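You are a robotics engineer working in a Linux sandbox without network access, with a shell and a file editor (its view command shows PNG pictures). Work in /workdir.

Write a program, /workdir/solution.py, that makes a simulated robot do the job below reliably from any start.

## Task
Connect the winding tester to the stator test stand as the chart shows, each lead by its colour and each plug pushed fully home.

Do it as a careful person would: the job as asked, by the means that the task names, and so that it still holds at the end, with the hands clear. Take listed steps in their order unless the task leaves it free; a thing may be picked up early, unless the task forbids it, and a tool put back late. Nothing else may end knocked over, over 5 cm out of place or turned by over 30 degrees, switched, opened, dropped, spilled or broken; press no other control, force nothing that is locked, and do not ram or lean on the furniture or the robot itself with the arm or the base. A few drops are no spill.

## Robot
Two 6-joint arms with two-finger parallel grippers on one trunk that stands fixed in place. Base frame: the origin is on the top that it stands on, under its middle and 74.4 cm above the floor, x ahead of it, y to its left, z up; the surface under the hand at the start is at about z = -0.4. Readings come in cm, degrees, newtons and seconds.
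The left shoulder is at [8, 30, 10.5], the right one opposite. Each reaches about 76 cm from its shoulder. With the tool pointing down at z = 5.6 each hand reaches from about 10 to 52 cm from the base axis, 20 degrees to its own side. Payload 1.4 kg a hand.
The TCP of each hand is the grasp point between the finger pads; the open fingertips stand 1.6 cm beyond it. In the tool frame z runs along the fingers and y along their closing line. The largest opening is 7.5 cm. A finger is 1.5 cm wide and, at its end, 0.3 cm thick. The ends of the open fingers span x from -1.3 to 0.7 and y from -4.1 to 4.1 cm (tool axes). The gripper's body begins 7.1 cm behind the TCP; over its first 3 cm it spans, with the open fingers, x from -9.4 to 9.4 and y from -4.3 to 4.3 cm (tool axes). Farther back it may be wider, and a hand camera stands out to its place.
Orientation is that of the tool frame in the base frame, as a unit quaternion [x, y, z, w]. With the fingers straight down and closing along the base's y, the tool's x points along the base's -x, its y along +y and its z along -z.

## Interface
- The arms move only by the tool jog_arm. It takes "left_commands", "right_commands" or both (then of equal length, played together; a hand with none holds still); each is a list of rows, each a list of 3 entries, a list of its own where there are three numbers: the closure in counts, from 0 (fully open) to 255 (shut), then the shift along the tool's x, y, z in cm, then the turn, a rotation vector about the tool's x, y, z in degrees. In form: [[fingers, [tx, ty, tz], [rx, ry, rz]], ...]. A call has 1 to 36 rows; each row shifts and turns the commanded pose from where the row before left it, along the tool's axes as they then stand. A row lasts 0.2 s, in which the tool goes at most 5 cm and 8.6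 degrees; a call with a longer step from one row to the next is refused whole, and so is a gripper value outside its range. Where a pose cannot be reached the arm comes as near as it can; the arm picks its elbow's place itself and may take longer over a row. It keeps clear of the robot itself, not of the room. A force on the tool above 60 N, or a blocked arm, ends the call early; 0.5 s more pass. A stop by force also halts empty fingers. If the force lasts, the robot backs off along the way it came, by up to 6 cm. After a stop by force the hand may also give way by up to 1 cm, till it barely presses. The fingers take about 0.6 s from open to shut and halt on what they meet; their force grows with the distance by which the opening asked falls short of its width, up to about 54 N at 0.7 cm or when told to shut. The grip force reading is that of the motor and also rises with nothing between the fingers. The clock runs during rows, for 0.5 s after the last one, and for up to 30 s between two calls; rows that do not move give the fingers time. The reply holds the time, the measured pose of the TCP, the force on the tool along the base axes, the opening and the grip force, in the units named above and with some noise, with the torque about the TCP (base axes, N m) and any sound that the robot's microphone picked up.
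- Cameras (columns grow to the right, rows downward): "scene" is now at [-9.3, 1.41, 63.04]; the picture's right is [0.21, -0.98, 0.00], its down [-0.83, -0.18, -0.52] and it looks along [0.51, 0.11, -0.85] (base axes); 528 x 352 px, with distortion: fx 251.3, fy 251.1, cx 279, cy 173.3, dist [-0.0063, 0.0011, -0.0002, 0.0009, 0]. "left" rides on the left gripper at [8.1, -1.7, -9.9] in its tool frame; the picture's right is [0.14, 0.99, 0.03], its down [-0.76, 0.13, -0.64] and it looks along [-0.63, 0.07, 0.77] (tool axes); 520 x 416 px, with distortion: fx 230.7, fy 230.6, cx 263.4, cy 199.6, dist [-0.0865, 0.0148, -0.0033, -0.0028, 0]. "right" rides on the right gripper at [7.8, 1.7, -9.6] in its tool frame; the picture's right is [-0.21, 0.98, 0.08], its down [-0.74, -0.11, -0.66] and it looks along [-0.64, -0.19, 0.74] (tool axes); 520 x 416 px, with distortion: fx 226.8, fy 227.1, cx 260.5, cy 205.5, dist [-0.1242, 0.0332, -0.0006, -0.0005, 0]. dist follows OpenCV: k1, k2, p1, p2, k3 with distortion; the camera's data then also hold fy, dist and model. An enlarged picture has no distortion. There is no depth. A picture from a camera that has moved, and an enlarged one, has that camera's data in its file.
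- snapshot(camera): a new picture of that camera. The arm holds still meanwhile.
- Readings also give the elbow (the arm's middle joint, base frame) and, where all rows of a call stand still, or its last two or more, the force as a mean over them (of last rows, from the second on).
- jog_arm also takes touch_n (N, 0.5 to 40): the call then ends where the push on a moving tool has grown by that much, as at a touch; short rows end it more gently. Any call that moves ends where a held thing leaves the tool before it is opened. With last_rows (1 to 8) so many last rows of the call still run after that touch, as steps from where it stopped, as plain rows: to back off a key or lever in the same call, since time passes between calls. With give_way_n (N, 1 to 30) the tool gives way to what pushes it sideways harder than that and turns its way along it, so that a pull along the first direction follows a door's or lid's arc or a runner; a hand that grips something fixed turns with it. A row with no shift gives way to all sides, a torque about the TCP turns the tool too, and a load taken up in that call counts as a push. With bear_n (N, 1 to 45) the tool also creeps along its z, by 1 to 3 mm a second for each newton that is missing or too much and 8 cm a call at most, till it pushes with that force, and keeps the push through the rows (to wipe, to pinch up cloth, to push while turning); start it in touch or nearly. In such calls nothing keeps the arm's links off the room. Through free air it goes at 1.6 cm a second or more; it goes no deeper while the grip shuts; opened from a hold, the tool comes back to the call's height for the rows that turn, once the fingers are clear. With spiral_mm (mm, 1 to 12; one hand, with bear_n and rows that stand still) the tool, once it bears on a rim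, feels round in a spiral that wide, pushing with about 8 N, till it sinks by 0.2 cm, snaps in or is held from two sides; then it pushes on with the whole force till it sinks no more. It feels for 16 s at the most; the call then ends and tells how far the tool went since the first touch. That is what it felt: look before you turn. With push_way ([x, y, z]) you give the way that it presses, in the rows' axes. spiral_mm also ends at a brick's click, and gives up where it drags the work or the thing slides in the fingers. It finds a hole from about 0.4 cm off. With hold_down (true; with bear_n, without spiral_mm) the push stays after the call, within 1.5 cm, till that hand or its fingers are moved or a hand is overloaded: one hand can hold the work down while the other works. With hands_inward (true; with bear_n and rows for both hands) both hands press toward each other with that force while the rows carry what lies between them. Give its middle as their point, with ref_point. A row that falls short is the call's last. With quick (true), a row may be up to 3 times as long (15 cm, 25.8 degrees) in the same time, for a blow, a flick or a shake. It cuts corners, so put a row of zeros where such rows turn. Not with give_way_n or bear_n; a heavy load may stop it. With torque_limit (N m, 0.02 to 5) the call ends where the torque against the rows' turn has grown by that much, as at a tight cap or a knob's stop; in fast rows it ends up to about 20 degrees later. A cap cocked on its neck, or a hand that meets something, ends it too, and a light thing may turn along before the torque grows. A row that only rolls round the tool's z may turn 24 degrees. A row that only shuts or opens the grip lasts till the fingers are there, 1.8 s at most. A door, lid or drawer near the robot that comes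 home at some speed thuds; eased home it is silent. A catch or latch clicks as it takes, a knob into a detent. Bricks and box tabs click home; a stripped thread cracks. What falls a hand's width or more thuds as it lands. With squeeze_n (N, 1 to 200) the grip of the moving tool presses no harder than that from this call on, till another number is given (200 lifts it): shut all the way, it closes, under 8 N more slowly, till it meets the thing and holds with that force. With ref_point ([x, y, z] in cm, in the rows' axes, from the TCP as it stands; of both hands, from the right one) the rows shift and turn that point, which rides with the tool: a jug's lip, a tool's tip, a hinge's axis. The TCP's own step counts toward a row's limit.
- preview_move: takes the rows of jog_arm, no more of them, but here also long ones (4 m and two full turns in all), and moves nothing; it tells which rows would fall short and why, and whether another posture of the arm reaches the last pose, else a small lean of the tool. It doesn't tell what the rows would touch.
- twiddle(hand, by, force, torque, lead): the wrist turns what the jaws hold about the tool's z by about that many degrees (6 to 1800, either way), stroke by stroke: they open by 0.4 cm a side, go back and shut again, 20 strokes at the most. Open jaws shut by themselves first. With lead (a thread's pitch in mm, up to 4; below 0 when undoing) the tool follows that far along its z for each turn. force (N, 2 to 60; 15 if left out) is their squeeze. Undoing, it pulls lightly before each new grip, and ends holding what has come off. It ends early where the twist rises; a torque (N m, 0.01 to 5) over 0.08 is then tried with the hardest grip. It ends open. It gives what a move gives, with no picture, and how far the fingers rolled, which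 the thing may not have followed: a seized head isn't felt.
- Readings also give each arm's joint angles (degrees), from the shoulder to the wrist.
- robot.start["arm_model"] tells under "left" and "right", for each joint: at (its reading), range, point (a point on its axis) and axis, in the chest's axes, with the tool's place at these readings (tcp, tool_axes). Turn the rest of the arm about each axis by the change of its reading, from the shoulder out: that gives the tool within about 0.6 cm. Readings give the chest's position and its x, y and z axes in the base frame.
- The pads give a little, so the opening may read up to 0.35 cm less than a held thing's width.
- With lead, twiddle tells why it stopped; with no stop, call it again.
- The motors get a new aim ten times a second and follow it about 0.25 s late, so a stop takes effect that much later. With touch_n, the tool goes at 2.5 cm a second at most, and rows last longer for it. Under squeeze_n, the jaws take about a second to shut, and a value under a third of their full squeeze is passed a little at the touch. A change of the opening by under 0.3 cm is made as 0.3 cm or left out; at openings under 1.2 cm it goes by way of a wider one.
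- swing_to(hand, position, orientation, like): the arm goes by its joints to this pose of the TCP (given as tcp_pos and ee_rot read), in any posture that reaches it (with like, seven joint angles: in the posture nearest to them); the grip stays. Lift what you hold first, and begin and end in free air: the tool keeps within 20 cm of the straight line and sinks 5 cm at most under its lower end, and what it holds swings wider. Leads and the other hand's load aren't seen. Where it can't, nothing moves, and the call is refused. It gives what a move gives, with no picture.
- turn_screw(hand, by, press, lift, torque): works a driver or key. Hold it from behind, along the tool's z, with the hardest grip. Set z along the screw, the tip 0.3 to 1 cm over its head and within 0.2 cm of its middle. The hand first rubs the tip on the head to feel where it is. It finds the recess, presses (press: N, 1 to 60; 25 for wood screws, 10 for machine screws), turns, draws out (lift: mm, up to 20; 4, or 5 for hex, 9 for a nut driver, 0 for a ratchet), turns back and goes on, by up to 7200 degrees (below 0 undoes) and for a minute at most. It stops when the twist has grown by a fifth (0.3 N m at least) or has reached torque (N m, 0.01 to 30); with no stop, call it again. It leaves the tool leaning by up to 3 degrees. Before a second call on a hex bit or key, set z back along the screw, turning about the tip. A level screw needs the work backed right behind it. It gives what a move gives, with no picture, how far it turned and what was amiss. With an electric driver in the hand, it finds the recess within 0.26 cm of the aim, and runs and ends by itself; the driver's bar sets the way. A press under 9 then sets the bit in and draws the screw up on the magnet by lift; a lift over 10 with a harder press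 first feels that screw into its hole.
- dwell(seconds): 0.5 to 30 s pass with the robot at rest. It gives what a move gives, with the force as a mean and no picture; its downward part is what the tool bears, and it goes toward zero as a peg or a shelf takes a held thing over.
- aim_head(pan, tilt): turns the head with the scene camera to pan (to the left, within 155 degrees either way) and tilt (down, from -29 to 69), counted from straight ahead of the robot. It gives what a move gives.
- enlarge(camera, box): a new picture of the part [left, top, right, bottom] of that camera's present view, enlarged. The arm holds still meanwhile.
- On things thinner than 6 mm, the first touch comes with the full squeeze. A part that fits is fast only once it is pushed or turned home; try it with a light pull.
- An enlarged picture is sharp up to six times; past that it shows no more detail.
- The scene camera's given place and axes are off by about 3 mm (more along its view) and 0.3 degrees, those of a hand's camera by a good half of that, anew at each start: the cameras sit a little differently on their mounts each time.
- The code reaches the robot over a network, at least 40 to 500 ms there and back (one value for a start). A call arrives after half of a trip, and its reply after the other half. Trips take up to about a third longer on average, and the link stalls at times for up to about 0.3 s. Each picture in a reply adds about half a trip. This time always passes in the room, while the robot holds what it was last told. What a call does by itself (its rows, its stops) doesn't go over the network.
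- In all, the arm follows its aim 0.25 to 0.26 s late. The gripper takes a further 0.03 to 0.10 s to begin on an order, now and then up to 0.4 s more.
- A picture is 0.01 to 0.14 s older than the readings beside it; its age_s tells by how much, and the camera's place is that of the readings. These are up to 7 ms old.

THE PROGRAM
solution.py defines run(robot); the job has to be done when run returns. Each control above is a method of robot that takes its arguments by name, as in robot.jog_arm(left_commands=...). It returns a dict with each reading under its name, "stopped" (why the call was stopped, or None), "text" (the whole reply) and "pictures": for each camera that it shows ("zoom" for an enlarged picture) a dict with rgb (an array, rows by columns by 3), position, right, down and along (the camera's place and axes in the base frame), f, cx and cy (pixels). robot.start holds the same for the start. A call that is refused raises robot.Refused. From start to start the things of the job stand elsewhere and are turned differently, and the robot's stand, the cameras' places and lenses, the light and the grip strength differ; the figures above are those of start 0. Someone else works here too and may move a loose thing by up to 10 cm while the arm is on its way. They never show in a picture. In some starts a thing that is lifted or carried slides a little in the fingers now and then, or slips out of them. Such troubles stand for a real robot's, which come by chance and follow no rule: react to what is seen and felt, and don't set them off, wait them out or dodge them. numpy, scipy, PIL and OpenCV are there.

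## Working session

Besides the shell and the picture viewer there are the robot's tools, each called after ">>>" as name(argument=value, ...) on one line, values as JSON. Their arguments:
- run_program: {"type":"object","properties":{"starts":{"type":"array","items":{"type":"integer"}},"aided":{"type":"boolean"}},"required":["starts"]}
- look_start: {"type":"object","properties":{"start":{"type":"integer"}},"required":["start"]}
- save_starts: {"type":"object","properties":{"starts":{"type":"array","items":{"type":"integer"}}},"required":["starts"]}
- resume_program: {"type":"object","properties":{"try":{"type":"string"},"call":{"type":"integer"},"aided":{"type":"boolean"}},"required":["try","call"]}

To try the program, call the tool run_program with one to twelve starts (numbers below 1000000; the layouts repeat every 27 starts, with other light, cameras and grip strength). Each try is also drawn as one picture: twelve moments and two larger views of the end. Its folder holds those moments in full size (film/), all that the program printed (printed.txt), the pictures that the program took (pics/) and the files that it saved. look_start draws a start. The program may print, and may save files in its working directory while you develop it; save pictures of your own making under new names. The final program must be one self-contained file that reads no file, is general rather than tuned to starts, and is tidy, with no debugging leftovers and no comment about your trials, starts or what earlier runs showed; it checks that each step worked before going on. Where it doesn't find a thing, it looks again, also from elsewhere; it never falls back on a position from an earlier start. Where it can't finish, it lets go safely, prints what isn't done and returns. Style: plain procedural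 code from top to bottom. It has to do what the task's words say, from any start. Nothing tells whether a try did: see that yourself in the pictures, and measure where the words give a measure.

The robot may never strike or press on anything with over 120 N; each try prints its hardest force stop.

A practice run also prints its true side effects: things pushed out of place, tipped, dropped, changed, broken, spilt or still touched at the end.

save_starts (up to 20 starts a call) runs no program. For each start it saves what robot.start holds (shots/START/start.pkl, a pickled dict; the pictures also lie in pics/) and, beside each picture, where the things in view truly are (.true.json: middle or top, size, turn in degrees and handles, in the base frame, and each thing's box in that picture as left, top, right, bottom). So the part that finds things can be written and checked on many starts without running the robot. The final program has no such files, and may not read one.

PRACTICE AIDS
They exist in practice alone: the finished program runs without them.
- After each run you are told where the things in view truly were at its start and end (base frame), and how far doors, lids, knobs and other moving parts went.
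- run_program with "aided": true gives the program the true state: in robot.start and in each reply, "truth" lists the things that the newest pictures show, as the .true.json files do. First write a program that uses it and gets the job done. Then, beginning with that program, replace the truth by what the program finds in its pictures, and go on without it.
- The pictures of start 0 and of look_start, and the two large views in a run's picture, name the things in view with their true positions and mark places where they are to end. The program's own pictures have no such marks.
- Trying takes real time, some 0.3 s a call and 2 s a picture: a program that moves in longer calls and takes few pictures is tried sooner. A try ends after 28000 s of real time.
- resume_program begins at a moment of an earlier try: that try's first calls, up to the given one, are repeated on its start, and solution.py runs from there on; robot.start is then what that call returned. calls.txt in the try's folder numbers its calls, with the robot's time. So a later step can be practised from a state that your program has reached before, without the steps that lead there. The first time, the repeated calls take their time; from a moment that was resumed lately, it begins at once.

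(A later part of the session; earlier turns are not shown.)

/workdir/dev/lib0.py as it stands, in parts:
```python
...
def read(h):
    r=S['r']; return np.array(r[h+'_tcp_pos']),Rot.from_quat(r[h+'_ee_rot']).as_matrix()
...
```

```bash
cd /workdir && cat dev/lint.py && cat parts/60_handling.py && python3 dev/sum.py 045 | sed -E 's/<([0-9]+):laid>/L/g; s/<[0-9]+:rolled[^>]*>/R/g'
```

```text
import ast,builtins,glob
s=''.join(l for f in sorted(glob.glob('/workdir/parts/*.py')) for l in open(f) if not l.rstrip().endswith('#DBG')); t=ast.parse(s)
names=[n.name for n in t.body if isinstance(n,ast.FunctionDef)]+[x.id for n in t.body if isinstance(n,ast.Assign) for x in ast.walk(n.targets[0]) if isinstance(x,ast.Name)]+[a.asname or a.name for n in t.body if isinstance(n,(ast.Import,ast.ImportFrom)) for a in n.names]
used={n.id for n in ast.walk(t) if isinstance(n,ast.Name) and isinstance(n.ctx,ast.Load)}
print('unused',[n for n in names if n not in used], 'dups',[n for n in set(names) if names.count(n)>1])
for f in t.body:
    if isinstance(f,ast.FunctionDef):
        st={n.id for n in ast.walk(f) if isinstance(n,ast.Name) and isinstance(n.ctx,ast.Store)}|{a.arg for a in ast.walk(f) if isinstance(a,ast.arg)}|{n.name for n in ast.walk(f) if isinstance(n,ast.FunctionDef) and n is not f}
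        ld={n.id for n in ast.walk(f) if isinstance(n,ast.Name) and isinstance(n.ctx,ast.Load)}
        if st-ld-{'_'}: print(f.name,'unused local',st-ld-{'_'})
        if ld-st-set(names)-set(dir(builtins)): print(f.name,'UNDEFINED',ld-st-set(names)-set(dir(builtins)))
        if st&set(names): print(f.name,'shadows',st&set(names))
print('long',[l[:40] for l in s.splitlines() if len(l)>120])
# ---------------------------------------------------------------- picking up and laying down
# A grip is the tool's pose in the frame of a plug that lies on the bench.

def grip_pose(cell, axes, along=0.0):
    """The grip whose pads lie that far ahead of their place for plugging, with the fingertips clear of the bench."""
    tips = np.array([FINGER_CORNER + [-x, side * (PICK_OPENING / 2 + 0.3), 0]
                     for x in (0, FINGER_SLOPE[1][0]) for side in (-1, 1)]) @ axes.T
    x, _, z = PLUGGING_PAD - axes @ PAD
    height = max(z, 0.05 - tips[:, 2].min())
    return np.array([x + along, -tips[:, 1].mean(), height - PLUG_HALF[2] * cell["scale"]]), axes


def plugging_grip(cell):
    """Leaning back so far that the gripper stays behind the plug's front."""
    return grip_pose(cell, hand_axes(0, PLUGGING_TILT))


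def ease(cell, hand, tools):
    """For each pose of the tool, from 0 to 1, how easily the hand gets there; below 0 if it doesn't."""
    joints, room = solve(cell[hand]["fitted"], tools)
    return np.minimum(np.minimum((room - 3) / 12, (clearance(cell, hand, joints, PICK_OPENING) - 0.3) / 1.5), 1)


def times_tried(cell, hand, tools):
    """For each pose of the tool, how often the hand has gone there for a plug since the last one went home."""
    return np.array([sum(np.linalg.norm(tool[0] - tried[0]) < 3 and np.trace(tool[1].T @ tried[1]) > 2.88
                         for tried in cell[hand]["tried"]) for tool in tools])


def meets_body(cell, hand, tool):
    """Whether the robot would stop the hand short of this pose, to keep it off its own body."""
    arm = cell[hand]
    rows = rows_through(arm, solve(arm["fitted"], [raised(tool, HOVER), shifted(tool, [-0.5, 0, -0.3])])[0])
    text = cell["robot"].preview_move(**{f"{hand}_commands": rows})["text"]
    if "every" not in text: note("preview", text)  #DBG
    return bool(re.search(r"row 2: [^;)]*body", text))


def ready_to_plug(cell, hand, colour, plug):
    """Whether the hand can take the plug with the plugging grip where it lies."""
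    tool = chain(plug, plugging_grip(cell))
    note("ready?", ease(cell, hand, [tool, shifted(tool, HOVER * UP)]), room_round(cell, colour, plug))  #DBG
    return (room_round(cell, colour, plug) > 0.4 and ease(cell, hand, [tool, shifted(tool, HOVER * UP)]).min() > 0.2
            and not times_tried(cell, hand, [tool])[0] and not meets_body(cell, hand, tool))


def choose_grip(cell, hands, colour, plug):
    """Merit, hand and grip of the best way to pick a plug up, rather with the first of the hands; or None."""
    styles = np.array(list(itertools.product((0, 180), (-28, -14, 0, 14, 28, 42), (-24, -12, 0, 12, 24),
                                             (-0.4, 0, 0.3))))
    grips = [grip_pose(cell, hand_axes(flip, tilt, lean), along) for flip, tilt, lean, along in styles]
    tools = [chain(plug, grip) for grip in grips]
    fingers = np.array(list(itertools.product((-0.6, -0.2, 0.2), (-1.5, -1.1, 0, 1.1, 1.5), [0])))
    spots = place(plug, fingers + np.outer(styles[:, 3], [1, 0, 0])[:, None])
    room = sample(room_on_bench(cell, colour), map_pixels(spots))
    merits = 2 * np.minimum(room, 0.4).mean(1) - np.abs(styles - [0, 14, 0, 0.3]) @ [0.008, 0.012, 0.04, 0.2]
    options = []
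    for hand in hands:
        easy = np.minimum(ease(cell, hand, tools), ease(cell, hand, [raised(tool, HOVER) for tool in tools]))
        options += [(merit + each - 1.5 * (hand != hands[0]), hand, grip)
                    for merit, each, grip in zip(merits - times_tried(cell, hand, tools), easy, grips) if each > 0]
    while options:
        merit, hand, grip = max(options, key=lambda option: option[0])
        note("grip", merit, hand, styles[[g is grip for g in grips]])  #DBG
        if not meets_body(cell, hand, chain(plug, grip)):
            return merit, hand, grip
        options = [option for option in options if option[1] != hand or np.trace(option[2][1].T @ grip[1]) < 2.95]
    return None


def raised(tool, height):
    """The tool drawn up from a plug, without brushing it sideways."""
    across = tool[1][:, 1]
    return shifted(tool, height * unit(UP - across[2] * across))


def free_spots(cell, colour, plug):
    """Poses for laying a plug down, as positions and axes, and how awkward each is.

    A plug that is pushed straight back along its cable would throw it into a loop."""
    grid = np.array(list(itertools.product(np.arange(18, 42, 2), np.arange(-42, 43, 2), np.arange(-90, 91, 15))))
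    positions, axes = np.c_[grid[:, :2], np.full(len(grid), plug[0][2])], turn(np.outer(grid[:, 2], UP))
    around = np.array(list(itertools.product(np.arange(-3, 3.1), (-1.2, 0, 1.2), [0])))
    around = positions[:, None] + around @ axes.transpose(0, 2, 1)
    free = np.minimum(sample(room_on_bench(cell, colour), map_pixels(around)), room_at(cell, around) - 2).min(1)
    tail_shifts = positions - 8 * axes[:, :, 0] - place(plug, [-8, 0, 0])
    pulled, straight = tail_shifts @ plug[1][:, 0], np.maximum(axes[:, :, 0] @ plug[1][:, 0], 0)
    cost = (2 * np.maximum(2 - free, 0) ** 2 + 0.008 * np.abs(wrap(grid[:, 2] - heading(plug[1][:, 0])))
            + 0.08 * np.linalg.norm(tail_shifts, axis=1) + 0.1 * np.maximum(pulled, 0)
            + 0.2 * np.maximum(-pulled - 5, 0) * straight)
    for device in cell["devices"].values():
        for other in device["plugged"]:
            anchor = place(socket_pose(device, other, device["pose"]), [-6, 0, 0])
            cost += np.maximum(8 - np.linalg.norm(positions - anchor, axis=1), 0)
            if other == colour:
                span = np.linalg.norm(positions - 4 * axes[:, :, 0] - anchor, axis=1)
                cost += np.maximum(span - 0.82 * CABLE_LENGTH * cell["scale"], 0) ** 2
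    return positions, axes, cost


def choose_spot(cell, hand, spots, taker, grips, spring):
    """The least awkward spot where this hand can lay its plug and the taker can use one of the grips, or None.

    The cable may turn the plug by spring degrees once it is let go."""
    positions, axes, cost = spots
    for part in np.array_split(np.argsort(cost)[:np.sum(cost < cost.min() + 9)], 8):
        poses = list(zip(positions[part], axes[part]))
        if not poses:
            break
        laying = [ease(cell, hand, [shifted(chain(pose, invert(cell[hand]["held"])), rise * UP) for pose in poses])
                  for rise in (0, HOVER)]
        taking = [[ease(cell, taker, [chain(nudge(pose, [0, 0, 0, 0, 0, yaw]), grip) for pose in poses])
                   for yaw in {0, spring}] for grip in grips]
        easy = (np.minimum(np.min(laying, axis=0) + 0.25, np.max(taking, axis=0).min(0))
                - times_tried(cell, taker, [chain(pose, grips[0]) for pose in poses]))
        if easy.max() > 0.4:
            best = np.where(easy > 0.4, cost[part] - easy, np.inf).argmin()
            note("spot", poses[best][0], heading(poses[best][1][:, 0]), cost[part][best], easy[best])  #DBG
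            return poses[best]
    note("!! NO SPOT")  #DBG
    return None


def sight_plug(cell, hand, colour, guess, search):
    """The pose of a lying plug in the hand camera's picture, or None. It may be rolled, or propped up at its tail."""
    view = close_up(cell, hand, guess[0], 6 + 3 * search)
    doubt = [0.4 + search / 2, 0.4 + search / 2, 0.3, 12, 3, 3 + 5 * search]
    found, best, off = None, 0.4, 7.5 * search
    for roll, slope, yaw in ((0, 0, 0), (30, 0, 0), (-30, 0, 0), (0, 0, off), (0, 0, -off), (0, off, 0)):
        propped = shifted(upright(guess), np.radians(slope) * PLUG_HALF[0] * UP)
        lying = nudge(propped, [0, 0, 0, roll_of(guess), slope, 0])
        pose, quality = fit_plug(cell, view, colour, lying, doubt, search, (roll, 0, yaw))
        note("sight", colour, search, roll, slope or yaw, "off", chain(invert(lying), pose)[0], turn_vector(level(guess)[1].T @ pose[1]), quality)  #DBG
        merit = quality - 0.3 * max(abs(pose[0][2] - lying[0][2]) - 0.4, 0) - 0.05 * any((roll, slope, yaw))
        if merit > best:
            if slope: note("!! sloped", search)  #DBG
            found, best = pose, merit
        if best > 0.75:
            break
    return chain(found, HALF_TURN) if found and search > 1 and turned_round(view, colour, found) else found


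def holds_plug(cell, hand, wider=BY_EDGES):
    """Whether the fingers stand as wide as one plug, or at most so much wider."""
    return -0.3 < cell["reply"][f"{hand}_width"] - 2 * PLUG_HALF[1] * cell["scale"] < wider


def record_grip(cell, hand, plug):
    """Records how a plug that lies between the fingers sits in the hand once they have squared it up."""
    position, axes = chain(invert(tool_pose(cell, hand)), plug)
    ahead, left = unit(axes[:, 0] * [1, 0, 1]), np.array([0, np.sign(axes[1, 1]), 0])
    cell[hand]["held"] = position * [1, 0, 1], np.array([ahead, left, np.cross(ahead, left)]).T
    note("rel", place(invert((position, axes)), PAD), np.degrees(np.arcsin(ahead[2])), cell["reply"][hand + "_contact_force"])  #DBG


def feels_plug(cell, hand):
    """Shuts the fingers gently and tells whether they find a plug square between them, and nothing else."""
    set_fingers(cell, hand, 0.0, GENTLE_SQUEEZE)
    note("gentle", cell["reply"][hand + "_width"] - 2 * PLUG_HALF[1] * cell["scale"], cell["reply"][hand + "_grip_force"])  #DBG
    return holds_plug(cell, hand, SQUARELY)


def room_round(cell, colour, plug):
    """How far other leads keep from a lying plug and the places of the fingers beside it."""
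    around = place(plug, list(itertools.product(np.arange(-2, 2.1, 0.5), np.arange(-1.5, 1.6, 0.5), [0])))
    return sample(room_on_bench(cell, colour), map_pixels(around)).min()


def midway(arm):
    """How far along the tool's y the hand's camera sees the middle between the fingers."""
    return np.median(arm["middles"] or [0.0])


def tool_on(cell, hand, plug, planned, grip):
    """The tool's pose for a grip. As far as the arm can, it follows the plug's slope and most of its roll."""
    lean = np.degrees(np.arctan(grip[1][2, 1] / grip[1][1, 1]))
    askew = roll_of(plug) and wrap(4 * (roll_of(plug) - lean)) / 4
    roll = np.sign(askew) * np.clip(abs(askew) - 8, 0, 24)
    poses = [shifted(nudge(upright(plug), [0, 0, 0, each, 0, 0]), 0.012 * abs(each) * UP)
             for each in (roll, roll / 2, 0)]
    tools = [nudge(chain(pose, grip), [0, -midway(cell[hand]), 0, 0, 0, 0]) for pose in poses + [(plug[0], planned[1])]]
    if roll: note("!! rolled", round(rolled), round(roll), np.r_[ease(cell, hand, tools[:3]) > 0, True].argmax())  #DBG
    return tools[np.r_[ease(cell, hand, tools[:3]) > 0, True].argmax()]


def grasp(cell, hand, colour, guess, planned, grip):
    """From close by, brings the fingers round a plug and shuts them. Tells where it lies, or None if they missed it.

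    Among other leads they go gently, and higher up if they seem to have caught a cable with the plug."""
    arm = cell[hand]
    plug = sight_plug(cell, hand, colour, guess, 0.8) or guess
    crowded = room_round(cell, colour, plug) < 0.3
    for rise in (0.0, 0.4):
        around = raised(tool_on(cell, hand, plug, planned, grip), rise)
        if not glide(cell, hand, around, 0.7, within=0.12) or held_back(cell, hand):
            return None
        plug = sight_plug(cell, hand, colour, plug, 0.5) or plug
        if rise or not crowded or feels_plug(cell, hand) or cell["reply"][f"{hand}_width"] < 1.0:
            break
        note("!! wide", round(cell["reply"][hand + "_width"] - 2 * PLUG_HALF[1] * cell["scale"], 2))  #DBG
        set_fingers(cell, hand, PICK_OPENING)
    record_grip(cell, hand, plug)
    set_fingers(cell, hand, 0.0, FIRM_SQUEEZE if crowded else FULL_SQUEEZE)
    if not holds_plug(cell, hand, WITH_CABLE if crowded else BY_EDGES):
        note("TAKE FAILED", cell["reply"][hand + "_width"])  #DBG
        snapshot(cell, hand)  #DBG
        arm["held"] = None
    return arm["held"] and upright(plug)


def take(cell, hand, colour, planned, grip):
    """Goes to a plug and grips it. Tells where it lies, or None if it isn't in the hand."""
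    arm = cell[hand]
    arm["tried"].append(chain(planned, grip))
    arm["opening"] = PICK_OPENING + 1.0
    if not travel(cell, hand, raised(chain(planned, grip), HOVER)):
        return None
    plug = sight_plug(cell, hand, colour, planned, 2.0)
    if plug and plug[1][:, 0] @ planned[1][:, 0] < 0:
        note("!! reversed")  #DBG
        planned, grip = chain(planned, HALF_TURN), chain(HALF_TURN, grip)
    if not plug or not glide(cell, hand, raised(tool_on(cell, hand, plug, planned, grip), 2.4), within=0.15):
        note("TAKE FAILED", "unseen")  #DBG
        return None
    arm["opening"] = PICK_OPENING
    return grasp(cell, hand, colour, plug, planned, grip)


def slip_out(cell, hand, colour, plug):
    """Draws a gripped plug lengthwise from under any cable that lies across it."""
    along = np.arange(-4.0, 3.6, 0.2)
    crossed = along[sample(room_on_bench(cell, colour), map_pixels(place(plug, np.outer(along, [1, 0, 0])))) < 0.3]
    if len(crossed):
        tool = tool_pose(cell, hand)
        fingers = place(invert(plug), place(tool, FINGER_CORNER * UP))[0]
        way = crossed[crossed > fingers].min() - 5.5 if crossed.max() > fingers else crossed.max() + 6.0
        note("!! slip", round(way, 1))  #DBG
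        goal = shifted(tool, plug[1] @ [way, 0, 0.3])
        if ease(cell, hand, [goal])[0] > 0:
            glide(cell, hand, goal)


def lift(cell, hand):
    """Draws the gripped plug up from the bench and takes a full grip. False if it isn't in the hand then."""
    risen = glide(cell, hand, raised(tool_pose(cell, hand), HOVER))
    return risen and set_fingers(cell, hand, 0.0) and holds_plug(cell, hand)


def set_down(cell, hand, spot):
    """Carries the plug to a spot on the bench and keeps hold of it."""
    goal = chain(spot, invert(cell[hand]["held"]))
    return (travel(cell, hand, shifted(goal, HOVER * UP), 2.5) and glide(cell, hand, goal, 1.0)
            and holds_plug(cell, hand))


def tip_back(cell, hand, colour):
    """Changes to the plugging grip: the lightly shut pads turn on the plug, then part a little to let it lie flat."""
    arm, tool = cell[hand], tool_pose(cell, hand)
    plug = level(chain(tool, arm["held"]))
    tilt = np.degrees(np.arcsin(tool[1][:, 2] @ plug[1][:, 0]))
    pad = np.r_[place(tool, PAD)[:2], cell["table"] + PLUGGING_PAD[2]]
    turned = [plug[1] @ hand_axes(0, each) for each in np.linspace(tilt, PLUGGING_TILT, 5)]
    path, room = solve(arm["fitted"], [(pad - axes @ PAD, axes) for axes in turned])
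    if room[-1] < 0:
        return False
    path = path[room >= 0]
    ways = np.clip(np.diff(path, axis=0, prepend=path[:1]) / 0.3, -1, 1)
    aims = [strained(arm, joints, PAD, plug[1] @ [1.0, 0, -4], way) for joints, way in zip(path, ways)]
    tipped = jog(cell, hand, 3 * [arm["aim"]], squeeze_n=1) and drive(cell, hand, aims, 1.2, rest=1)
    note("pivot", tilt, room.min(), "pad", (place(tool_pose(cell, hand), PAD) - pad) @ plug[1], "grip", cell["reply"][hand + "_grip_force"], cell["reply"][hand + "_width"])  #DBG
    relax(cell, hand)
    set_fingers(cell, hand, cell["reply"][f"{hand}_width"] + 0.25)
    note("parted", arm["opening"], cell["reply"][hand + "_width"], cell["reply"][hand + "_grip_force"])  #DBG
    set_fingers(cell, hand, 0.0)
    along = place(invert(arm["held"]), PAD)[0]
    middle = np.r_[place(tool_pose(cell, hand), PAD)[:2], lying_height(cell)] - along * plug[1][:, 0]
    record_grip(cell, hand, (middle, plug[1]))
    return tipped and measure_held(cell, hand, colour)


def lay_ready(cell, hand, spots, taker, spring):
    """Carries the plug to one of the spots from which the taker can plug it in. False if it didn't get there."""
    spot = choose_spot(cell, hand, spots, taker, [plugging_grip(cell), grip_pose(cell, hand_axes(0, 14))], spring)
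    note("!! laid")  #DBG
    return spot and set_down(cell, hand, spot)


def let_go(cell, hand):
    """Lays whatever the hand holds on the bench below it, opens the fingers and draws them up."""
    arm = cell[hand]
    if arm["held"] and cell["reply"][f"{hand}_width"] > 0.5:
        plug = chain(tool_pose(cell, hand), arm["held"])
        backs = np.outer(np.arange(12), [-1, 0, 0])
        below = plug[0] * [1, 1, 0] + (lying_height(cell) + 0.3) * UP + backs
        best = np.minimum(room_at(cell, below), 7).argmax()
        glide(cell, hand, shifted(tool_pose(cell, hand), backs[best]))
        glide(cell, hand, shifted(tool_pose(cell, hand), (below[best] - plug[0]) * UP), 1.0)
    if arm["opening"] < PICK_OPENING:
        set_fingers(cell, hand, PICK_OPENING)
    arm["held"] = None
    if tool_pose(cell, hand)[0][2] < cell["table"] + HOVER:
        glide(cell, hand, raised(tool_pose(cell, hand), HOVER))


## 72 [10/10 t:-0.9,-2.6,11 s:0.0,-0.0,-0] | 55 FREE blue left <70:braced True> | 146 gre>s rrfw s5x2 | 213 gre>t rrfw <219:sloped 0.80> <225:slip -5.30> SETB | 258 gre>t rrdi <293:slid 5 1.20> <299:p0> s5x4 f2 | 337 blu>t llfw <385:p-0> s5x2 <418:no way blue 1> | 418 TUG blue left 32. 7. 1. <428:tugged 0.39> SETB <440:no way blue 1> | 440 TUG blue right 30. 6. 1. <450:tugged 0.29> SETB <462:no way blue 1> | 462 TUG blue left 30. 4. 1. <472:tugged 0.28> SETB | 483 TUG blue left 29. 2. 1. <491:SNAG [ 2 2 -1 2 -5 3.]> <493:tugged 0.35> <505:no way blue 1> | 505 TUG blue left 29. 3. 1. <514:tugged 0.34> SETB <526:no way blue 1> | 526 TUG blue left 28. -3. 1. <531:tugged 0.00> SETB <543:no way blue 1> | 543 TUG blue right 30. -3. 1. <553:tugged 0.34> SETB | 564 TUG blue right 40. -13. 1. <572:tugged 0.35> | 587 red>s rrfw s5x3 | 651 red>t lldi <679:p-0> s5x3 | 717 bla>t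 rrdi <723:sloped 0.80> <749:p15> s5x2 | 779 bla>s rrfw s5x2 | 852 yel>t lldi <880:p-15> s5x3 | 912 yel>s lrfw <926:NO SPOT> L SETB | 942 yel>s rrfl L | 978 yel>s rrdi s5x4 | 1029 blu>s rrfw <1041:slip -4.50> SETB | 1075 blu>s rrfw SETB | 1113 blu>s rrfw <1150:not held> L SETB | 1173 TUG blue right 31. -23. 1. <1178:tugged 0.00> | 1191 blu>s rrfw SETB | 1233 blu>s rrfw L SETB(l4f1) | 1317 blu>s rrfw s5x3 END 1389 2276s
## 73 [1/10 t:0.0,0.0,0 s:0.0,0.0,0] | 64 gre>t rrdi s5x4 | 118 gre>s rrfw <158:not held> L SETB | 183 gre>s rrfw SETB | 224 gre>s rrdi NameError: name 'rolled' is not defined. Did you mean: 'roll'? END 226 306s
## 74 [10/10 t:0.0,-0.0,0 s:-0.0,0.0,-0] | 64 gre>s rrfw s5x2 | 127 gre>t llfw s5x2 | 195 blu>t llfw s5x2 | 262 blu>s rrfw s5x2 | 330 red>t llfw s5x1 | 394 red>s rrfw s5x1 | 469 bla>t lldi s5x2 | 520 bla>s lrfw <534:NO SPOT> L SETB | 550 bla>s rrfw s5x2 | 620 yel>t llfw <630:slip -2.70> s5x2 | 686 yel>s rrfl L | 729 yel>s rrfw s5x1 END 804 1142s
## 76 [5/10 t:-3.0,-1.5,18 s:1.0,-0.3,-1] | 64 red>s llfw <132:slid 9 0.60> <133:stuck 9> <140:P-0> s9x6 | 182 red>t llfw s9x7 | 261 blu>s rrfw SETB | 303 blu>s rrdi <331:p30> s7x6 <355:slid 7 1.70> | 374 BACK right True -2.9 -0.2 3. <394:back [-1 0.3 1.4]> | 396 blu>t llfw s5x3 | 475 gre>t rrfw <486:wide 0.25> <492:slip 5.00> <498:SNAG [ 2 -2 -0 4 -6 2.]> SETB | 518 gre>t rrfw TF0.30@530 SETB | 546 gre>t rrfw <558:slip 3.60> <602:slid 5 0.30> <603:stuck 5> <608:p0> s5x2 | 634 gre>s llfw SETB | 672 TUG green right 30. -22. 1. <681:tugged 0.36> | 694 gre>s llfw NameError: name 'rolled' is not defined. Did you mean: 'roll'? END 696 1081s
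## 77 [5/10 s:0.0,0.0,0 t:0.0,0.0,0] | 64 gre>t llfl L | 104 gre>t llfw s5x5 | 177 gre>s llfw s5x4 | 249 blu>t llfw s5x3 | 317 blu>s rrfw s5x5 | 392 yel>s rrdi s5x5 | 450 yel>t llfl L | 491 yel>t rlfw NameError: name 'rolled' is not defined. Did you mean: 'roll'? END 493 697s
## 78 [10/10 t:0.0,0.0,0 s:1.0,0.1,-2] | 64 gre>t rrdi s9x6 | 123 gre>s rrfw <170:slid 5 0.40> <171:stuck 5> <172:no hold> <176:slid 5 0.40> <177:stuck 5>  FALSE last@5(1.14) SETB(l2f1) | 189 AGAIN green stand short left <214:P-0> s9x6 <231:slid 9 1.60> | 254 BACK left True -0.9 -1.3 12.8 <273:back [-0 -0.3 3.6]> | 277 blu>s rrdi <285:slip 2.80> <307:P0> s5x4 | 345 blu>t llfw <383:not held> L SETB | 406 blu>t lldi s5x4 | 462 bla>s rrdi <495:P0> s5x3 | 531 bla>t llfw s7x5 | 607 red>t lldi s5x2 | 661 red>s rrfl L | 702 red>s rrdi <732:P30> s5x5 | 776 yel>t llfw <815:not held> L SETB | 842 yel>t lldi <865:not held> L SETB | 891 yel>t llfw s9x6 | 963 yel>s rrfw <978:joint 4 at its end (1 is at the shou> SETB | 995 TUG yellow right 20. -19. 1. <1000:tugged 2.92> | 1013 yel>s lrfw <1027:NO SPOT> L SETB | 1043 yel>s rrfl L | 1079 yel>s rrdi <1107:p0> s5x3 END 1145 2069s
## 79 [10/10 t:0.0,0.0,0 s:0.7,0.7,-3] | 62 gre>t rrdi s5x3 | 121 gre>s rrfw <173:slid 5 0.40> <174:stuck 5> <175:no hold> s5x1 <179:slid 5 0.50> | 196 blu>t llfw s5x2 | 267 blu>s rrfw <269:sloped 2.00> <279:slip -5.10> SETB | 296 blu>s rrfw <343:P0> s5x2 | 383 red>s rrfw <429:P30> s5x3 | 463 red>t llfw s5x2 | 533 yel>s rrdi <565:P15> s5x3 | 599 yel>t llfl L | 637 yel>t lldi s5x2 | 691 bla>s rrfw <739:P0> L SETB(l14f10) | 884 bla>s rrfw <930:P0> s5x2 | 962 bla>t llfl L | 1002 bla>t llfw s5x3 END 1077 1992s
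## 80 [2/10 t:4.0,1.8,3 s:0.0,-0.0,-0] | 64 gre>s llfw s5x2 | 135 gre>t lrfw L | 173 gre>t rrfw SETB | 212 gre>t lrfw L | 253 gre>t rrfl <264:slip 2.20> L SETB | 301 gre>t rrfl L SETB | 340 TUG green left 32. -1. 1. <348:SNAG [ 2 -1 2 8 -3 3.]> <350:tugged 0.60> | 363 gre>t rrfl L SETB | 402 gre>t rrfl L SETB | 442 gre>t rrfw <503:slid 5 1.40> <504:stuck 5> <509:p0> s7x2 <515:slid 7 2.70> | 538 blu>t lldi <540:sloped 2.00> NameError: name 'rolled' is not defined. Did you mean: 'roll'? END 540 880s
```

```bash
cd /workdir && sed -i 's/note("!! rolled", round(rolled), round(roll)/note("!! rolled", round(roll_of(plug)), round(roll)/' parts/60_handling.py && cat >> dev/lint.py <<'E'
s=''.join(open(f).read() for f in sorted(glob.glob('/workdir/parts/*.py')))+open('/workdir/dev/prelude.py').read(); t=ast.parse(s)
names=[n.name for n in t.body if isinstance(n,(ast.FunctionDef,ast.ClassDef))]+[x.id for n in t.body if isinstance(n,ast.Assign) for x in ast.walk(n.targets[0]) if isinstance(x,ast.Name)]+[a.asname or a.name for n in t.body if isinstance(n,(ast.Import,ast.ImportFrom)) for a in n.names]
for f in t.body:
    if isinstance(f,ast.FunctionDef):
        st={n.id for n in ast.walk(f) if isinstance(n,ast.Name) and isinstance(n.ctx,ast.Store)}|{a.arg for a in ast.walk(f) if isinstance(a,ast.arg)}|{n.name for n in ast.walk(f) if isinstance(n,ast.FunctionDef) and n is not f}
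        ld={n.id for n in ast.walk(f) if isinstance(n,ast.Name) and isinstance(n.ctx,ast.Load)}
        if ld-st-set(names)-set(dir(builtins)): print('DEV',f.name,'UNDEFINED',ld-st-set(names)-set(dir(builtins)))
E
python3 dev/lint.py; cat parts/70_plugging.py
```

```text
unused ['run'] dups []
long []
# ---------------------------------------------------------------- plugging in
# A tip is the place of the pin's end, counted from the socket's mouth in the panel's axes.
# A plug in a socket is "short" till it snaps "home".
# If it later looks loose it is "doubted", till a push has "proved" it.

def pin_end(cell):
    return np.array([(PLUG_HALF[0] + PIN_LENGTH) * cell["scale"], 0.0, 0.0])


def tool_for(cell, hand, mouth, tip):
    """The tool's pose that holds the plug square to the panel with its pin's end at tip."""
    return chain(nudge(mouth, [*(tip - pin_end(cell)), cell[hand]["roll"], 0, 0]), invert(cell[hand]["held"]))


def joints_for(cell, hand, mouth, tip):
    return solve(cell[hand]["fitted"], [tool_for(cell, hand, mouth, tip)])[0][0]


def sight_socket(cell, hand, device, colour):
    """The pose of the socket's mouth and the held plug's tip, as the hand's camera sees them."""
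    panel = sight_panel(cell, hand, device)
    if not panel:
        return None, None
    mouth = socket_pose(device, colour, panel)
    return mouth, place(chain(invert(mouth), chain(tool_pose(cell, hand), cell[hand]["held"])), pin_end(cell))


def socket_pose(device, colour, panel):
    return chain(panel, (socket_places(device)[device["sockets"][colour]], np.eye(3)))


def measure_held(cell, hand, colour):
    """Measures where the plug sits in the fingers. False if it doesn't sit as it was taken.

    A faint outline that isn't midway between the fingers, where clear ones were, has strayed onto a finger."""
    arm, tool = cell[hand], tool_pose(cell, hand)
    arm["held"][0][1] = midway(arm)
    guess = chain(tool, arm["held"])
    view = close_up(cell, hand, guess[0], 5)
    for sideways, search in ((0.3, 0.6), (0.01, 0.4)):
        pose, quality = fit_plug(cell, view, colour, guess, [0.4, sideways, 0.3, 0.3, 0.05, 0.05], search)
        note("held", colour, chain(invert(guess), pose)[0], quality, chain(invert(pose), tool)[0] - plugging_grip(cell)[0])  #DBG
        clear, aside = quality > 0.62 and colour != "black", abs(place(invert(guess), pose[0])[1])
        if clear or aside < (0.1 if colour == "black" else 0.2) + 0.22 * (not arm["middles"]):
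            break
    if quality < 0.15 or not holds_plug(cell, hand, SQUARELY):
        return False
    arm["held"] = chain(invert(tool), fit_pitch(cell, view, pose))
    if clear:
        arm["middles"].append(arm["held"][0][1])
    ahead, _, above, _, pitch, _ = gap(plugging_grip(cell), invert(arm["held"]))
    note("sits", True, ahead, above, pitch)  #DBG
    return -1.35 < ahead < 1.0 and -0.45 < above < 0.72 and abs(pitch) < 10


def inward_rates(arm, joints, mouth):
    """How many degrees each joint turns for a cm that the plug goes in."""
    return np.linalg.solve(forward(arm["fitted"], joints)[2][0], np.r_[mouth[1][:, 0], 0, 0, 0])


def inward_ways(cell, hand, mouth):
    """From -1 to 1, which way each joint turns as the pin enters."""
    return np.clip(inward_rates(cell[hand], joints_for(cell, hand, mouth, np.zeros(3)), mouth) / 0.03, -1, 1)


def run_up(cell, hand, mouth, tip):
    """Backs off and brings the pin's end to tip, each joint turning the way it will turn going in."""
    arm, goal = cell[hand], joints_for(cell, hand, mouth, tip)
    ways = inward_ways(cell, hand, mouth)
    back = goal - ways * np.maximum(0.6 * np.abs(inward_rates(arm, goal, mouth)), 0.7)
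    path = [read_joints(cell, hand) + leads(arm, -ways), back + leads(arm, -ways), back + leads(arm, ways)]
    return drive(cell, hand, path + list(np.linspace(back, goal, 4)[1:] + leads(arm, ways)), 1.5, rest=1)


def line_up(cell, hand, device, colour, mouth, wanted, trim):
    """Brings the pin's end to the wanted tip by eye, correcting the aim's trim. Tells the mouth's pose, or None."""
    for _ in range(4):
        if not run_up(cell, hand, mouth, wanted + trim):
            return None
        mouth, tip = sight_socket(cell, hand, device, colour)
        if not mouth:
            return None
        note("line", tip - wanted)  #DBG
        trim -= (0.9 if np.linalg.norm(tip - wanted) > 0.35 else 0.55) * (tip - wanted)
        if np.linalg.norm((tip - wanted) * [0.3, 1, 1]) < 0.15:
            break
    return mouth


def twisting(arm, pin, tool, force, down):
    """Aims that twist the tool to and fro about a pin while they push it on and down with these forces."""
    grip = chain(invert(pin), tool)
    path, room = solve(arm["fitted"], [chain(nudge(pin, [0, 0, 0, roll, 0, 0]), grip) for roll in TWISTS])
    return [strained(arm, joints if spare >= 0 else path[0], invert(grip)[0], pin[1] @ [force, 0, -down])
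            for joints, spare in zip(path, room)]


def shove(cell, hand, mouth, tip, force, down):
    """Pushes the plug on with this force and twists it, so that the pin doesn't bind.

    Bearing down on it as well keeps the device from sliding on the bench."""
    tip = tip + [0.15, 0, 0]
    pin = chain(mouth, (tip - [max(tip[0] / 2, 0.2), 0, 0], np.eye(3)))
    return drive(cell, hand, twisting(cell[hand], pin, tool_for(cell, hand, mouth, tip), force, down), 2.5, rest=1)


def pinches(hand, stand, arounds):
    """Holds on the rim of the stator's core, so many degrees from its top toward the hand's side."""
    for around, tilt, askew in itertools.product(arounds, range(50, 101, 5), (0, 5, 10)):
        axes = stand["pose"][1] @ hand_axes(SIDE[hand] * (askew - 90), tilt)
        rim = on_device(stand, STATOR_MIDDLE + turn([-SIDE[hand] * around, 0, 0]) @ UP * (STATOR_RADIUS - 1))
        yield {"tool": (rim - axes @ FINGER_CORNER, axes), "opening": FULL_OPENING,
               "way": unit([-1, 0, -0.6]), "merit": 2 - askew / 15 - abs(around - tilt + 90) / 150}


def presses(hand, device, tops, aside):
    """Holds with the tips of the shut fingers on these points of a device, best in line with the socket."""
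    for top, yaw, tilt, spin in itertools.product(tops, range(0, 121, 12), range(10, 81, 7), range(-60, 61, 20)):
        axes = hand_axes(-SIDE[hand] * yaw, tilt) @ turn([0, 0, spin])
        if (FINGER_RIDGES @ axes[2]).min() > 0.1:
            yield {"tool": (on_device(device, top) - axes @ FINGER_CORNER, axes), "opening": 0.0,
                   "way": unit([-0.1, 0, -1]), "merit": -0.6 * axes[2, 2] - abs(top[1] - aside) / 30}


def ways_to_hold(hand, device, colour):
    aside = (2 - device["sockets"][colour]) * SOCKET_PITCH
    if device["kind"] == "stand":
        crown = STATOR_MIDDLE + STATOR_RADIUS * UP
        tops = [crown, crown + [1.5, 0, 0], (9, 10.3 * SIDE[hand], FOOT_HEIGHT)]
        return [*pinches(hand, device, range(-10, 61, 10)), *presses(hand, device, tops, aside)]
    asides = np.unique(np.clip(aside + SIDE[hand] * np.array([0, 4.5, 9]), -9, 9))
    return list(presses(hand, device, itertools.product((6.5, 10.5), asides, [PANEL_HEIGHT["tester"]]), aside))


def bearing_aim(arm, joints, device, hold, push_force):
    """The aim that bears on the device as hard as the hold allows without outdoing a push on the panel."""
    force = min(push_force / -hold["way"][0], HOLDING)
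    return strained(arm, joints, FINGER_CORNER, force * device["pose"][1] @ hold["way"])


def body_room(cell, arm, joints):
    """How near the arm comes to anything that stands on the bench, leaving out its fingers."""
    centres, radii = arm_cloud(arm, joints, 0.0)
    behind_fingers = place(invert(pose_at(arm["fitted"], joints)), centres)[..., 2] < -5.3
    return (room_at(cell, centres) - radii)[behind_fingers].min()


def best_hold(cell, hand, device, holds, beside):
    """Merit and hold of the best one that keeps clear of the other arm, at ease and strained. Else 0 and None."""
    arm = cell[hand]
    joints, room = solve(arm["fitted"], [hold["tool"] for hold in holds])
    room = np.minimum(room, 3 + solve(arm["fitted"], [shifted(hold["tool"], 3.5 * UP) for hold in holds])[1])
    best = 0.0, None
    for index in sorted(np.flatnonzero(room > 4), key=lambda index: -holds[index]["merit"]):
        hold = holds[index]
        if hold["merit"] + 1 < best[0]:
            break
        resting = arm_cloud(arm, joints[index], hold["opening"])
        bearing = arm_cloud(arm, bearing_aim(arm, joints[index], device, hold, 14), 0.0)
        apart = min(cloud_gap(resting, beside[0])[0], 1.0 + 0.6 * cloud_gap(bearing, beside[-1])[0])
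        easy = min((room[index] - 3) / 6, (apart + 0.5) / 3, body_room(cell, arm, joints[index]) / 1.6, 1)
        if easy > 0.25 and easy + hold["merit"] > best[0]:
            best = easy + hold["merit"], hold
            hold["dbg"] = f"z{hold['tool'][0][2]:.0f}r{room[index]:.0f}a{apart:.1f}c{body_room(cell, arm, joints[index]):.1f}s{np.abs(bearing_aim(arm, joints[index], device, hold, 14) - joints[index]).max():.0f}", joints[index].round()  #DBG
    note("hold", hand, best[0], best[1] and (best[1]["dbg"], best[1]["way"]))  #DBG
    return best


def choose_hold(cell, hand, device, colour, working):
    """Merit and hold for this hand on the device, while the other's tool works at the socket of this colour."""
    pusher, mouth = cell[OTHER[hand]], socket_pose(device, colour, device["pose"])
    beside = [arm_cloud(pusher, twisting(pusher, mouth, working, force, down)[:3], 2 * PLUG_HALF[1])
              for force, down in ((0, 0), (FIRM_PUSH, BEARING_DOWN))]
    return best_hold(cell, hand, device, ways_to_hold(hand, device, colour), beside)


def stator_hold(cell, hand, arounds):
    """Merit and hold for moving the stand by its stator, clear of the other arm as it now stands."""
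    stand = cell["devices"]["stand"]
    return best_hold(cell, hand, stand, list(pinches(hand, stand, arounds)), [present_cloud(cell, OTHER[hand])])


def take_hold(cell, hand, hold):
    """Brings the fingers to a hold on a device and shuts them, lower down if they miss. False if they don't have it."""
    cell[hand]["opening"] = hold["opening"]
    for lower in (0.0, 0.5, 1.0) if travel(cell, hand, shifted(hold["tool"], 3.5 * UP)) else ():
        if not glide(cell, hand, shifted(hold["tool"], -lower * UP), 0.7, within=hold["opening"] and 0.2):
            break
        note("pinch", tool_pose(cell, hand)[0] - hold["tool"][0])  #DBG
        if set_fingers(cell, hand, 0.0) > hold["opening"] - 4:
            return True
        set_fingers(cell, hand, hold["opening"])
    return False


def leave_hold(cell, hand, hold):
    relax(cell, hand, pace=1.0)
    set_fingers(cell, hand, hold["opening"])
    glide(cell, hand, shifted(tool_pose(cell, hand), 3.5 * UP))
    park(cell, hand)


def plugging_roll(cell, hand, device, colour, steadied):
    """Merit and roll about the pin for this hand at a socket, less for a way that has missed before.

    If the device is to be steadied, the hand rolls aside to make room for the other."""
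    arm, mouth = cell[hand], socket_pose(device, colour, device["pose"])
    options = []
    for roll in -SIDE[hand] * np.array(ROLLS if steadied else [0]):
        tools = [chain(nudge(mouth, [-back, 0, 0, roll, 0, 0]), plugging_grip(cell)) for back in (5.5, 2, -1)]
        joints, room = solve(arm["fitted"], tools)
        merit = min(room.min() / 12, 1) - (np.linalg.norm(mouth[0] - arm["model"]["points"][0]) + abs(roll)) / 100
        if room.min() > 0 and (not roll or body_room(cell, arm, joints[1]) > 1.0):
            holding = choose_hold(cell, OTHER[hand], device, colour, tools[1])[0]
            merit += holding / 5 + steadied * min(holding, 1.3)
        options.append((merit - device["misses"].count((colour, hand, roll)) * (0.12 + abs(roll) / 25), roll))
    note("hands", colour, device["kind"], hand, np.array(options).ravel())  #DBG
    return max(options)


def plugging_hand(cell, device, colour):
    """The hand for a socket. Only for a plug that is already in it does a hold for the other hand come first."""
    return max(HANDS, key=lambda hand: plugging_roll(cell, hand, device, colour, colour in device["plugged"]))


def steady(cell, hand, device, colour):
    """Brings this hand to hold the device while the other plugs a lead in. Tells its hold, or None."""
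    device["pose"] = level(sight_panel(cell, OTHER[hand], device) or device["pose"])
    working = tool_for(cell, OTHER[hand], socket_pose(device, colour, device["pose"]), np.array([1.4, 0, 0]))
    _, hold = choose_hold(cell, hand, device, colour, working)
    if hold and not (take_hold(cell, hand, hold) and bear(cell, hand, device, hold, RESTING_HOLD)):
        leave_hold(cell, hand, hold)
        note("!! hold missed")  #DBG
        return None
    note("!! " + (("P" if hold["opening"] else "p") + f"{cell[OTHER[hand]]['roll']:.0f}" if hold else "no hold")); snapshot(cell, "scene")  #DBG
    return hold


def bear(cell, hand, device, hold, push_force):
    arm = cell[hand]
    aim = bearing_aim(arm, solve(arm["fitted"], [hold["tool"]])[0][0], device, hold, push_force)
    if np.abs(aim - arm["aim"]).max() < 0.1: return True  #DBG
    ok = drive(cell, hand, [aim], 1.0, rest=1); note("bear", push_force, device["pose"][1].T @ (place(tool_pose(cell, hand), FINGER_CORNER) - place(hold["tool"], FINGER_CORNER)), cell["reply"][hand + "_contact_force"]); return ok  #DBG
    return np.allclose(aim, arm["aim"]) or drive(cell, hand, [aim], 1.0, rest=1)


def push(cell, hand, device, colour, most, hold):
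    """Twists the plug on with the least force that keeps it going. Stops if the device slides instead.

    Tells whether it snaps "home", is "stuck", has "slipped" in the fingers or is "beside" the hole.
    It is "lost" if the panel isn't seen or the pin doesn't get to it."""
    snaps, force, stalls, state = cell["snaps"], FIRST_PUSH, 0, "stuck"
    mouth, tip = sight_socket(cell, hand, device, colour)
    if not mouth:
        return "lost"
    first, deepest, entered, resting = tip, tip[0], tip[0] > ENTERED, mouth
    for _ in range(40):
        limit = most if entered else ENTERING_PUSH
        force = min(force, limit)
        down = entered * min(force, BEARING_DOWN) / (2 if hold else 1)
        if (stalls > 2 * entered or hold and not bear(cell, OTHER[hand], device, hold, force)
                or not shove(cell, hand, mouth, tip, force, down)):
            break
        was = mouth  #DBG
        mouth, tip = sight_socket(cell, hand, device, colour)
        if mouth: note("PUSH", colour, device["kind"], round(force), tip, gap(was, mouth)[[0, 1, 5]], turn_vector(mouth[1].T @ chain(tool_pose(cell, hand), cell[hand]["held"])[1]).round(1), "first", first)  #DBG
        if cell["snaps"] > snaps: note("SNAP", colour, device["kind"], f"{force:.0f}x{_ + 1}")  #DBG
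        if not mouth:
            break
        entered |= tip[0] > ENTERED
        if place(invert(resting), mouth[0])[0] - FLEX * force > (1.5 if hold else 0.25):
            note("!! slid", round(force), round(place(invert(resting), mouth[0])[0] - FLEX * force, 1))  #DBG
            device.update(slides=True, pose=level(chain(mouth, chain(invert(resting), device["pose"]))))
            break
        drifted = np.linalg.norm((tip - first)[1:]) > 0.35 + 0.55 * entered
        if cell["snaps"] > snaps or tip[0] > PIN_LENGTH + 0.8 or drifted:
            state = "slipped"
            break
        if entered and device["slides"] and not hold:
            break
        if tip[0] > deepest + 0.07:
            deepest, stalls = tip[0], 0
        else:
            stalls, force = stalls + (force >= limit), force + 2
    for less in np.arange(force - 2, RESTING_HOLD - 1, -2) if hold else ():
        relax(cell, hand, 2 / (less + 2))
        bear(cell, OTHER[hand], device, hold, less)
    relax(cell, hand)
    if cell["snaps"] == snaps: note("!!" if entered else "miss", state, round(force))  #DBG
    if cell["snaps"] > snaps:
        return "home"
    return state if entered else "beside" if deepest > -0.35 else "lost"


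def find_hole(cell, hand, device, colour, most, hold):
    """Feeds the pin into the socket and pushes it on, drawing back after each miss. Tells how the last push ends."""
    snaps, trim, slides = cell["snaps"], np.zeros(3), device["slides"]
    mouth, _ = sight_socket(cell, hand, device, colour)
    for aside, up in HOLE_SEARCH[:5] if slides and not hold else HOLE_SEARCH:
        wanted = np.array([-0.85, SIDE[hand] * aside, up + 0.1])
        mouth = mouth and line_up(cell, hand, device, colour, mouth, wanted, trim)
        if not mouth:
            break
        inside = joints_for(cell, hand, mouth, wanted + trim + [1.3, 0, 0])
        drive(cell, hand, [inside + leads(cell[hand], inward_ways(cell, hand, mouth))], 0.25, rest=1)
        note("FED", colour, device["kind"], hand, wanted)  #DBG
        state = "home" if cell["snaps"] > snaps else push(cell, hand, device, colour, most, hold)
        if state != "beside" or device["slides"] != slides:
            return state
    return "beside"


def work_in(cell, hand, device, colour, state, most):
    """Brings a plug home that is "beside" its socket or "stuck" in it, and tells how that ends, like push.

    If the device slides or the plug is tight, the other hand holds the device."""
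    steps = {"beside": find_hole, "stuck": push}
    if not device["slides"]:
        state = steps[state](cell, hand, device, colour, FIRM_PUSH, None)
    if state == "stuck" or state == "beside" and device["slides"]:
        hold = steady(cell, OTHER[hand], device, colour)
        state = steps[state](cell, hand, device, colour, most, hold)
        if hold:
            leave_hold(cell, OTHER[hand], hold)
    return state


def leave_socket(cell, hand, device):
    relax(cell, hand)
    set_fingers(cell, hand, PICK_OPENING)
    cell[hand]["held"] = None
    away = device["pose"][1] @ turn([cell[hand]["roll"], 0, 0]) @ OFF_PLUG
    glide(cell, hand, shifted(tool_pose(cell, hand), away))


def plug_in(cell, hand, device, colour):
    """Takes the held plug to its socket and pushes it in. False if it isn't home."""
    cell[hand]["roll"] = plugging_roll(cell, hand, device, colour, device["slides"])[1]
    before = tool_for(cell, hand, socket_pose(device, colour, device["pose"]), np.array([-2.0, 0, 2.5]))
    if not travel(cell, hand, before, 2.5) or not measure_held(cell, hand, colour):
        note("!! not held")  #DBG
        return False
    mouth, _ = sight_socket(cell, hand, device, colour)
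    near = mouth and glide(cell, hand, tool_for(cell, hand, mouth, np.array([-1.3, 0, 0])), 1.0)
    state = work_in(cell, hand, device, colour, "beside", HARD_PUSH) if near else "beside"
    if state in ("beside", "lost"):
        device["misses"].append((colour, hand, cell[hand]["roll"]))
        relax(cell, hand)
        glide(cell, hand, shifted(tool_pose(cell, hand), -1.5 * device["pose"][1][:, 0]))
        glide(cell, hand, before)
        return False
    device["plugged"][colour] = "home" if state == "home" else "short"
    note("PLUGGED", colour, device["kind"], state == "home")  #DBG
    leave_socket(cell, hand, device)
    return state == "home"


def press_again(cell, hand, device, colour):
    """Takes a new grip on a plug that seems to stand out of its socket and pushes it in. False if it isn't home."""
    arm, wanted, short = cell[hand], np.array([1.2, 0, 0]), device["plugged"][colour] == "short"
    arm.update(opening=PICK_OPENING, roll=plugging_roll(cell, hand, device, colour, True)[1])
    plug = wanted - pin_end(cell), turn([arm["roll"], 0, 0])
    grip = nudge(plugging_grip(cell), [0, -midway(arm), 0, 0, 0, 0])
    above = chain(socket_pose(device, colour, device["pose"]), shifted(chain(plug, grip), OFF_PLUG))
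    note("== AGAIN", colour, device["kind"], device["plugged"][colour], hand)  #DBG
    if not travel(cell, hand, above):
        return False
    arm["held"], trim, home = invert(grip), np.zeros(3), False
    mouth, _ = sight_socket(cell, hand, device, colour)
    for tip in (wanted + 2 * plug[1][:, 2], wanted):
        mouth = (mouth and glide(cell, hand, tool_for(cell, hand, mouth, tip + trim), 1.0)
                 and line_up(cell, hand, device, colour, mouth, tip, trim))
    square = mouth and feels_plug(cell, hand)
    if mouth and holds_plug(cell, hand):
        set_fingers(cell, hand, 0.0, FULL_SQUEEZE if square else FIRM_SQUEEZE)
        mouth = sight_socket(cell, hand, device, colour)[0] or mouth
        arm["held"] = chain(invert(tool_pose(cell, hand)), chain(mouth, plug))
        state = work_in(cell, hand, device, colour, "stuck", HARD_PUSH if short else FIRM_PUSH)
        home = state == "home" or state == "stuck" and not short
    elif mouth and cell["reply"][f"{hand}_width"] < 0.7:
        del device["plugged"][colour]
    if home:
        device["plugged"][colour] = "home" if short else "proved"
    else:
        device["misses"].append((colour, hand, arm["roll"]))
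    note("PLUGGED", colour, device["kind"], home)  #DBG
    leave_socket(cell, hand, device)
    return home
```

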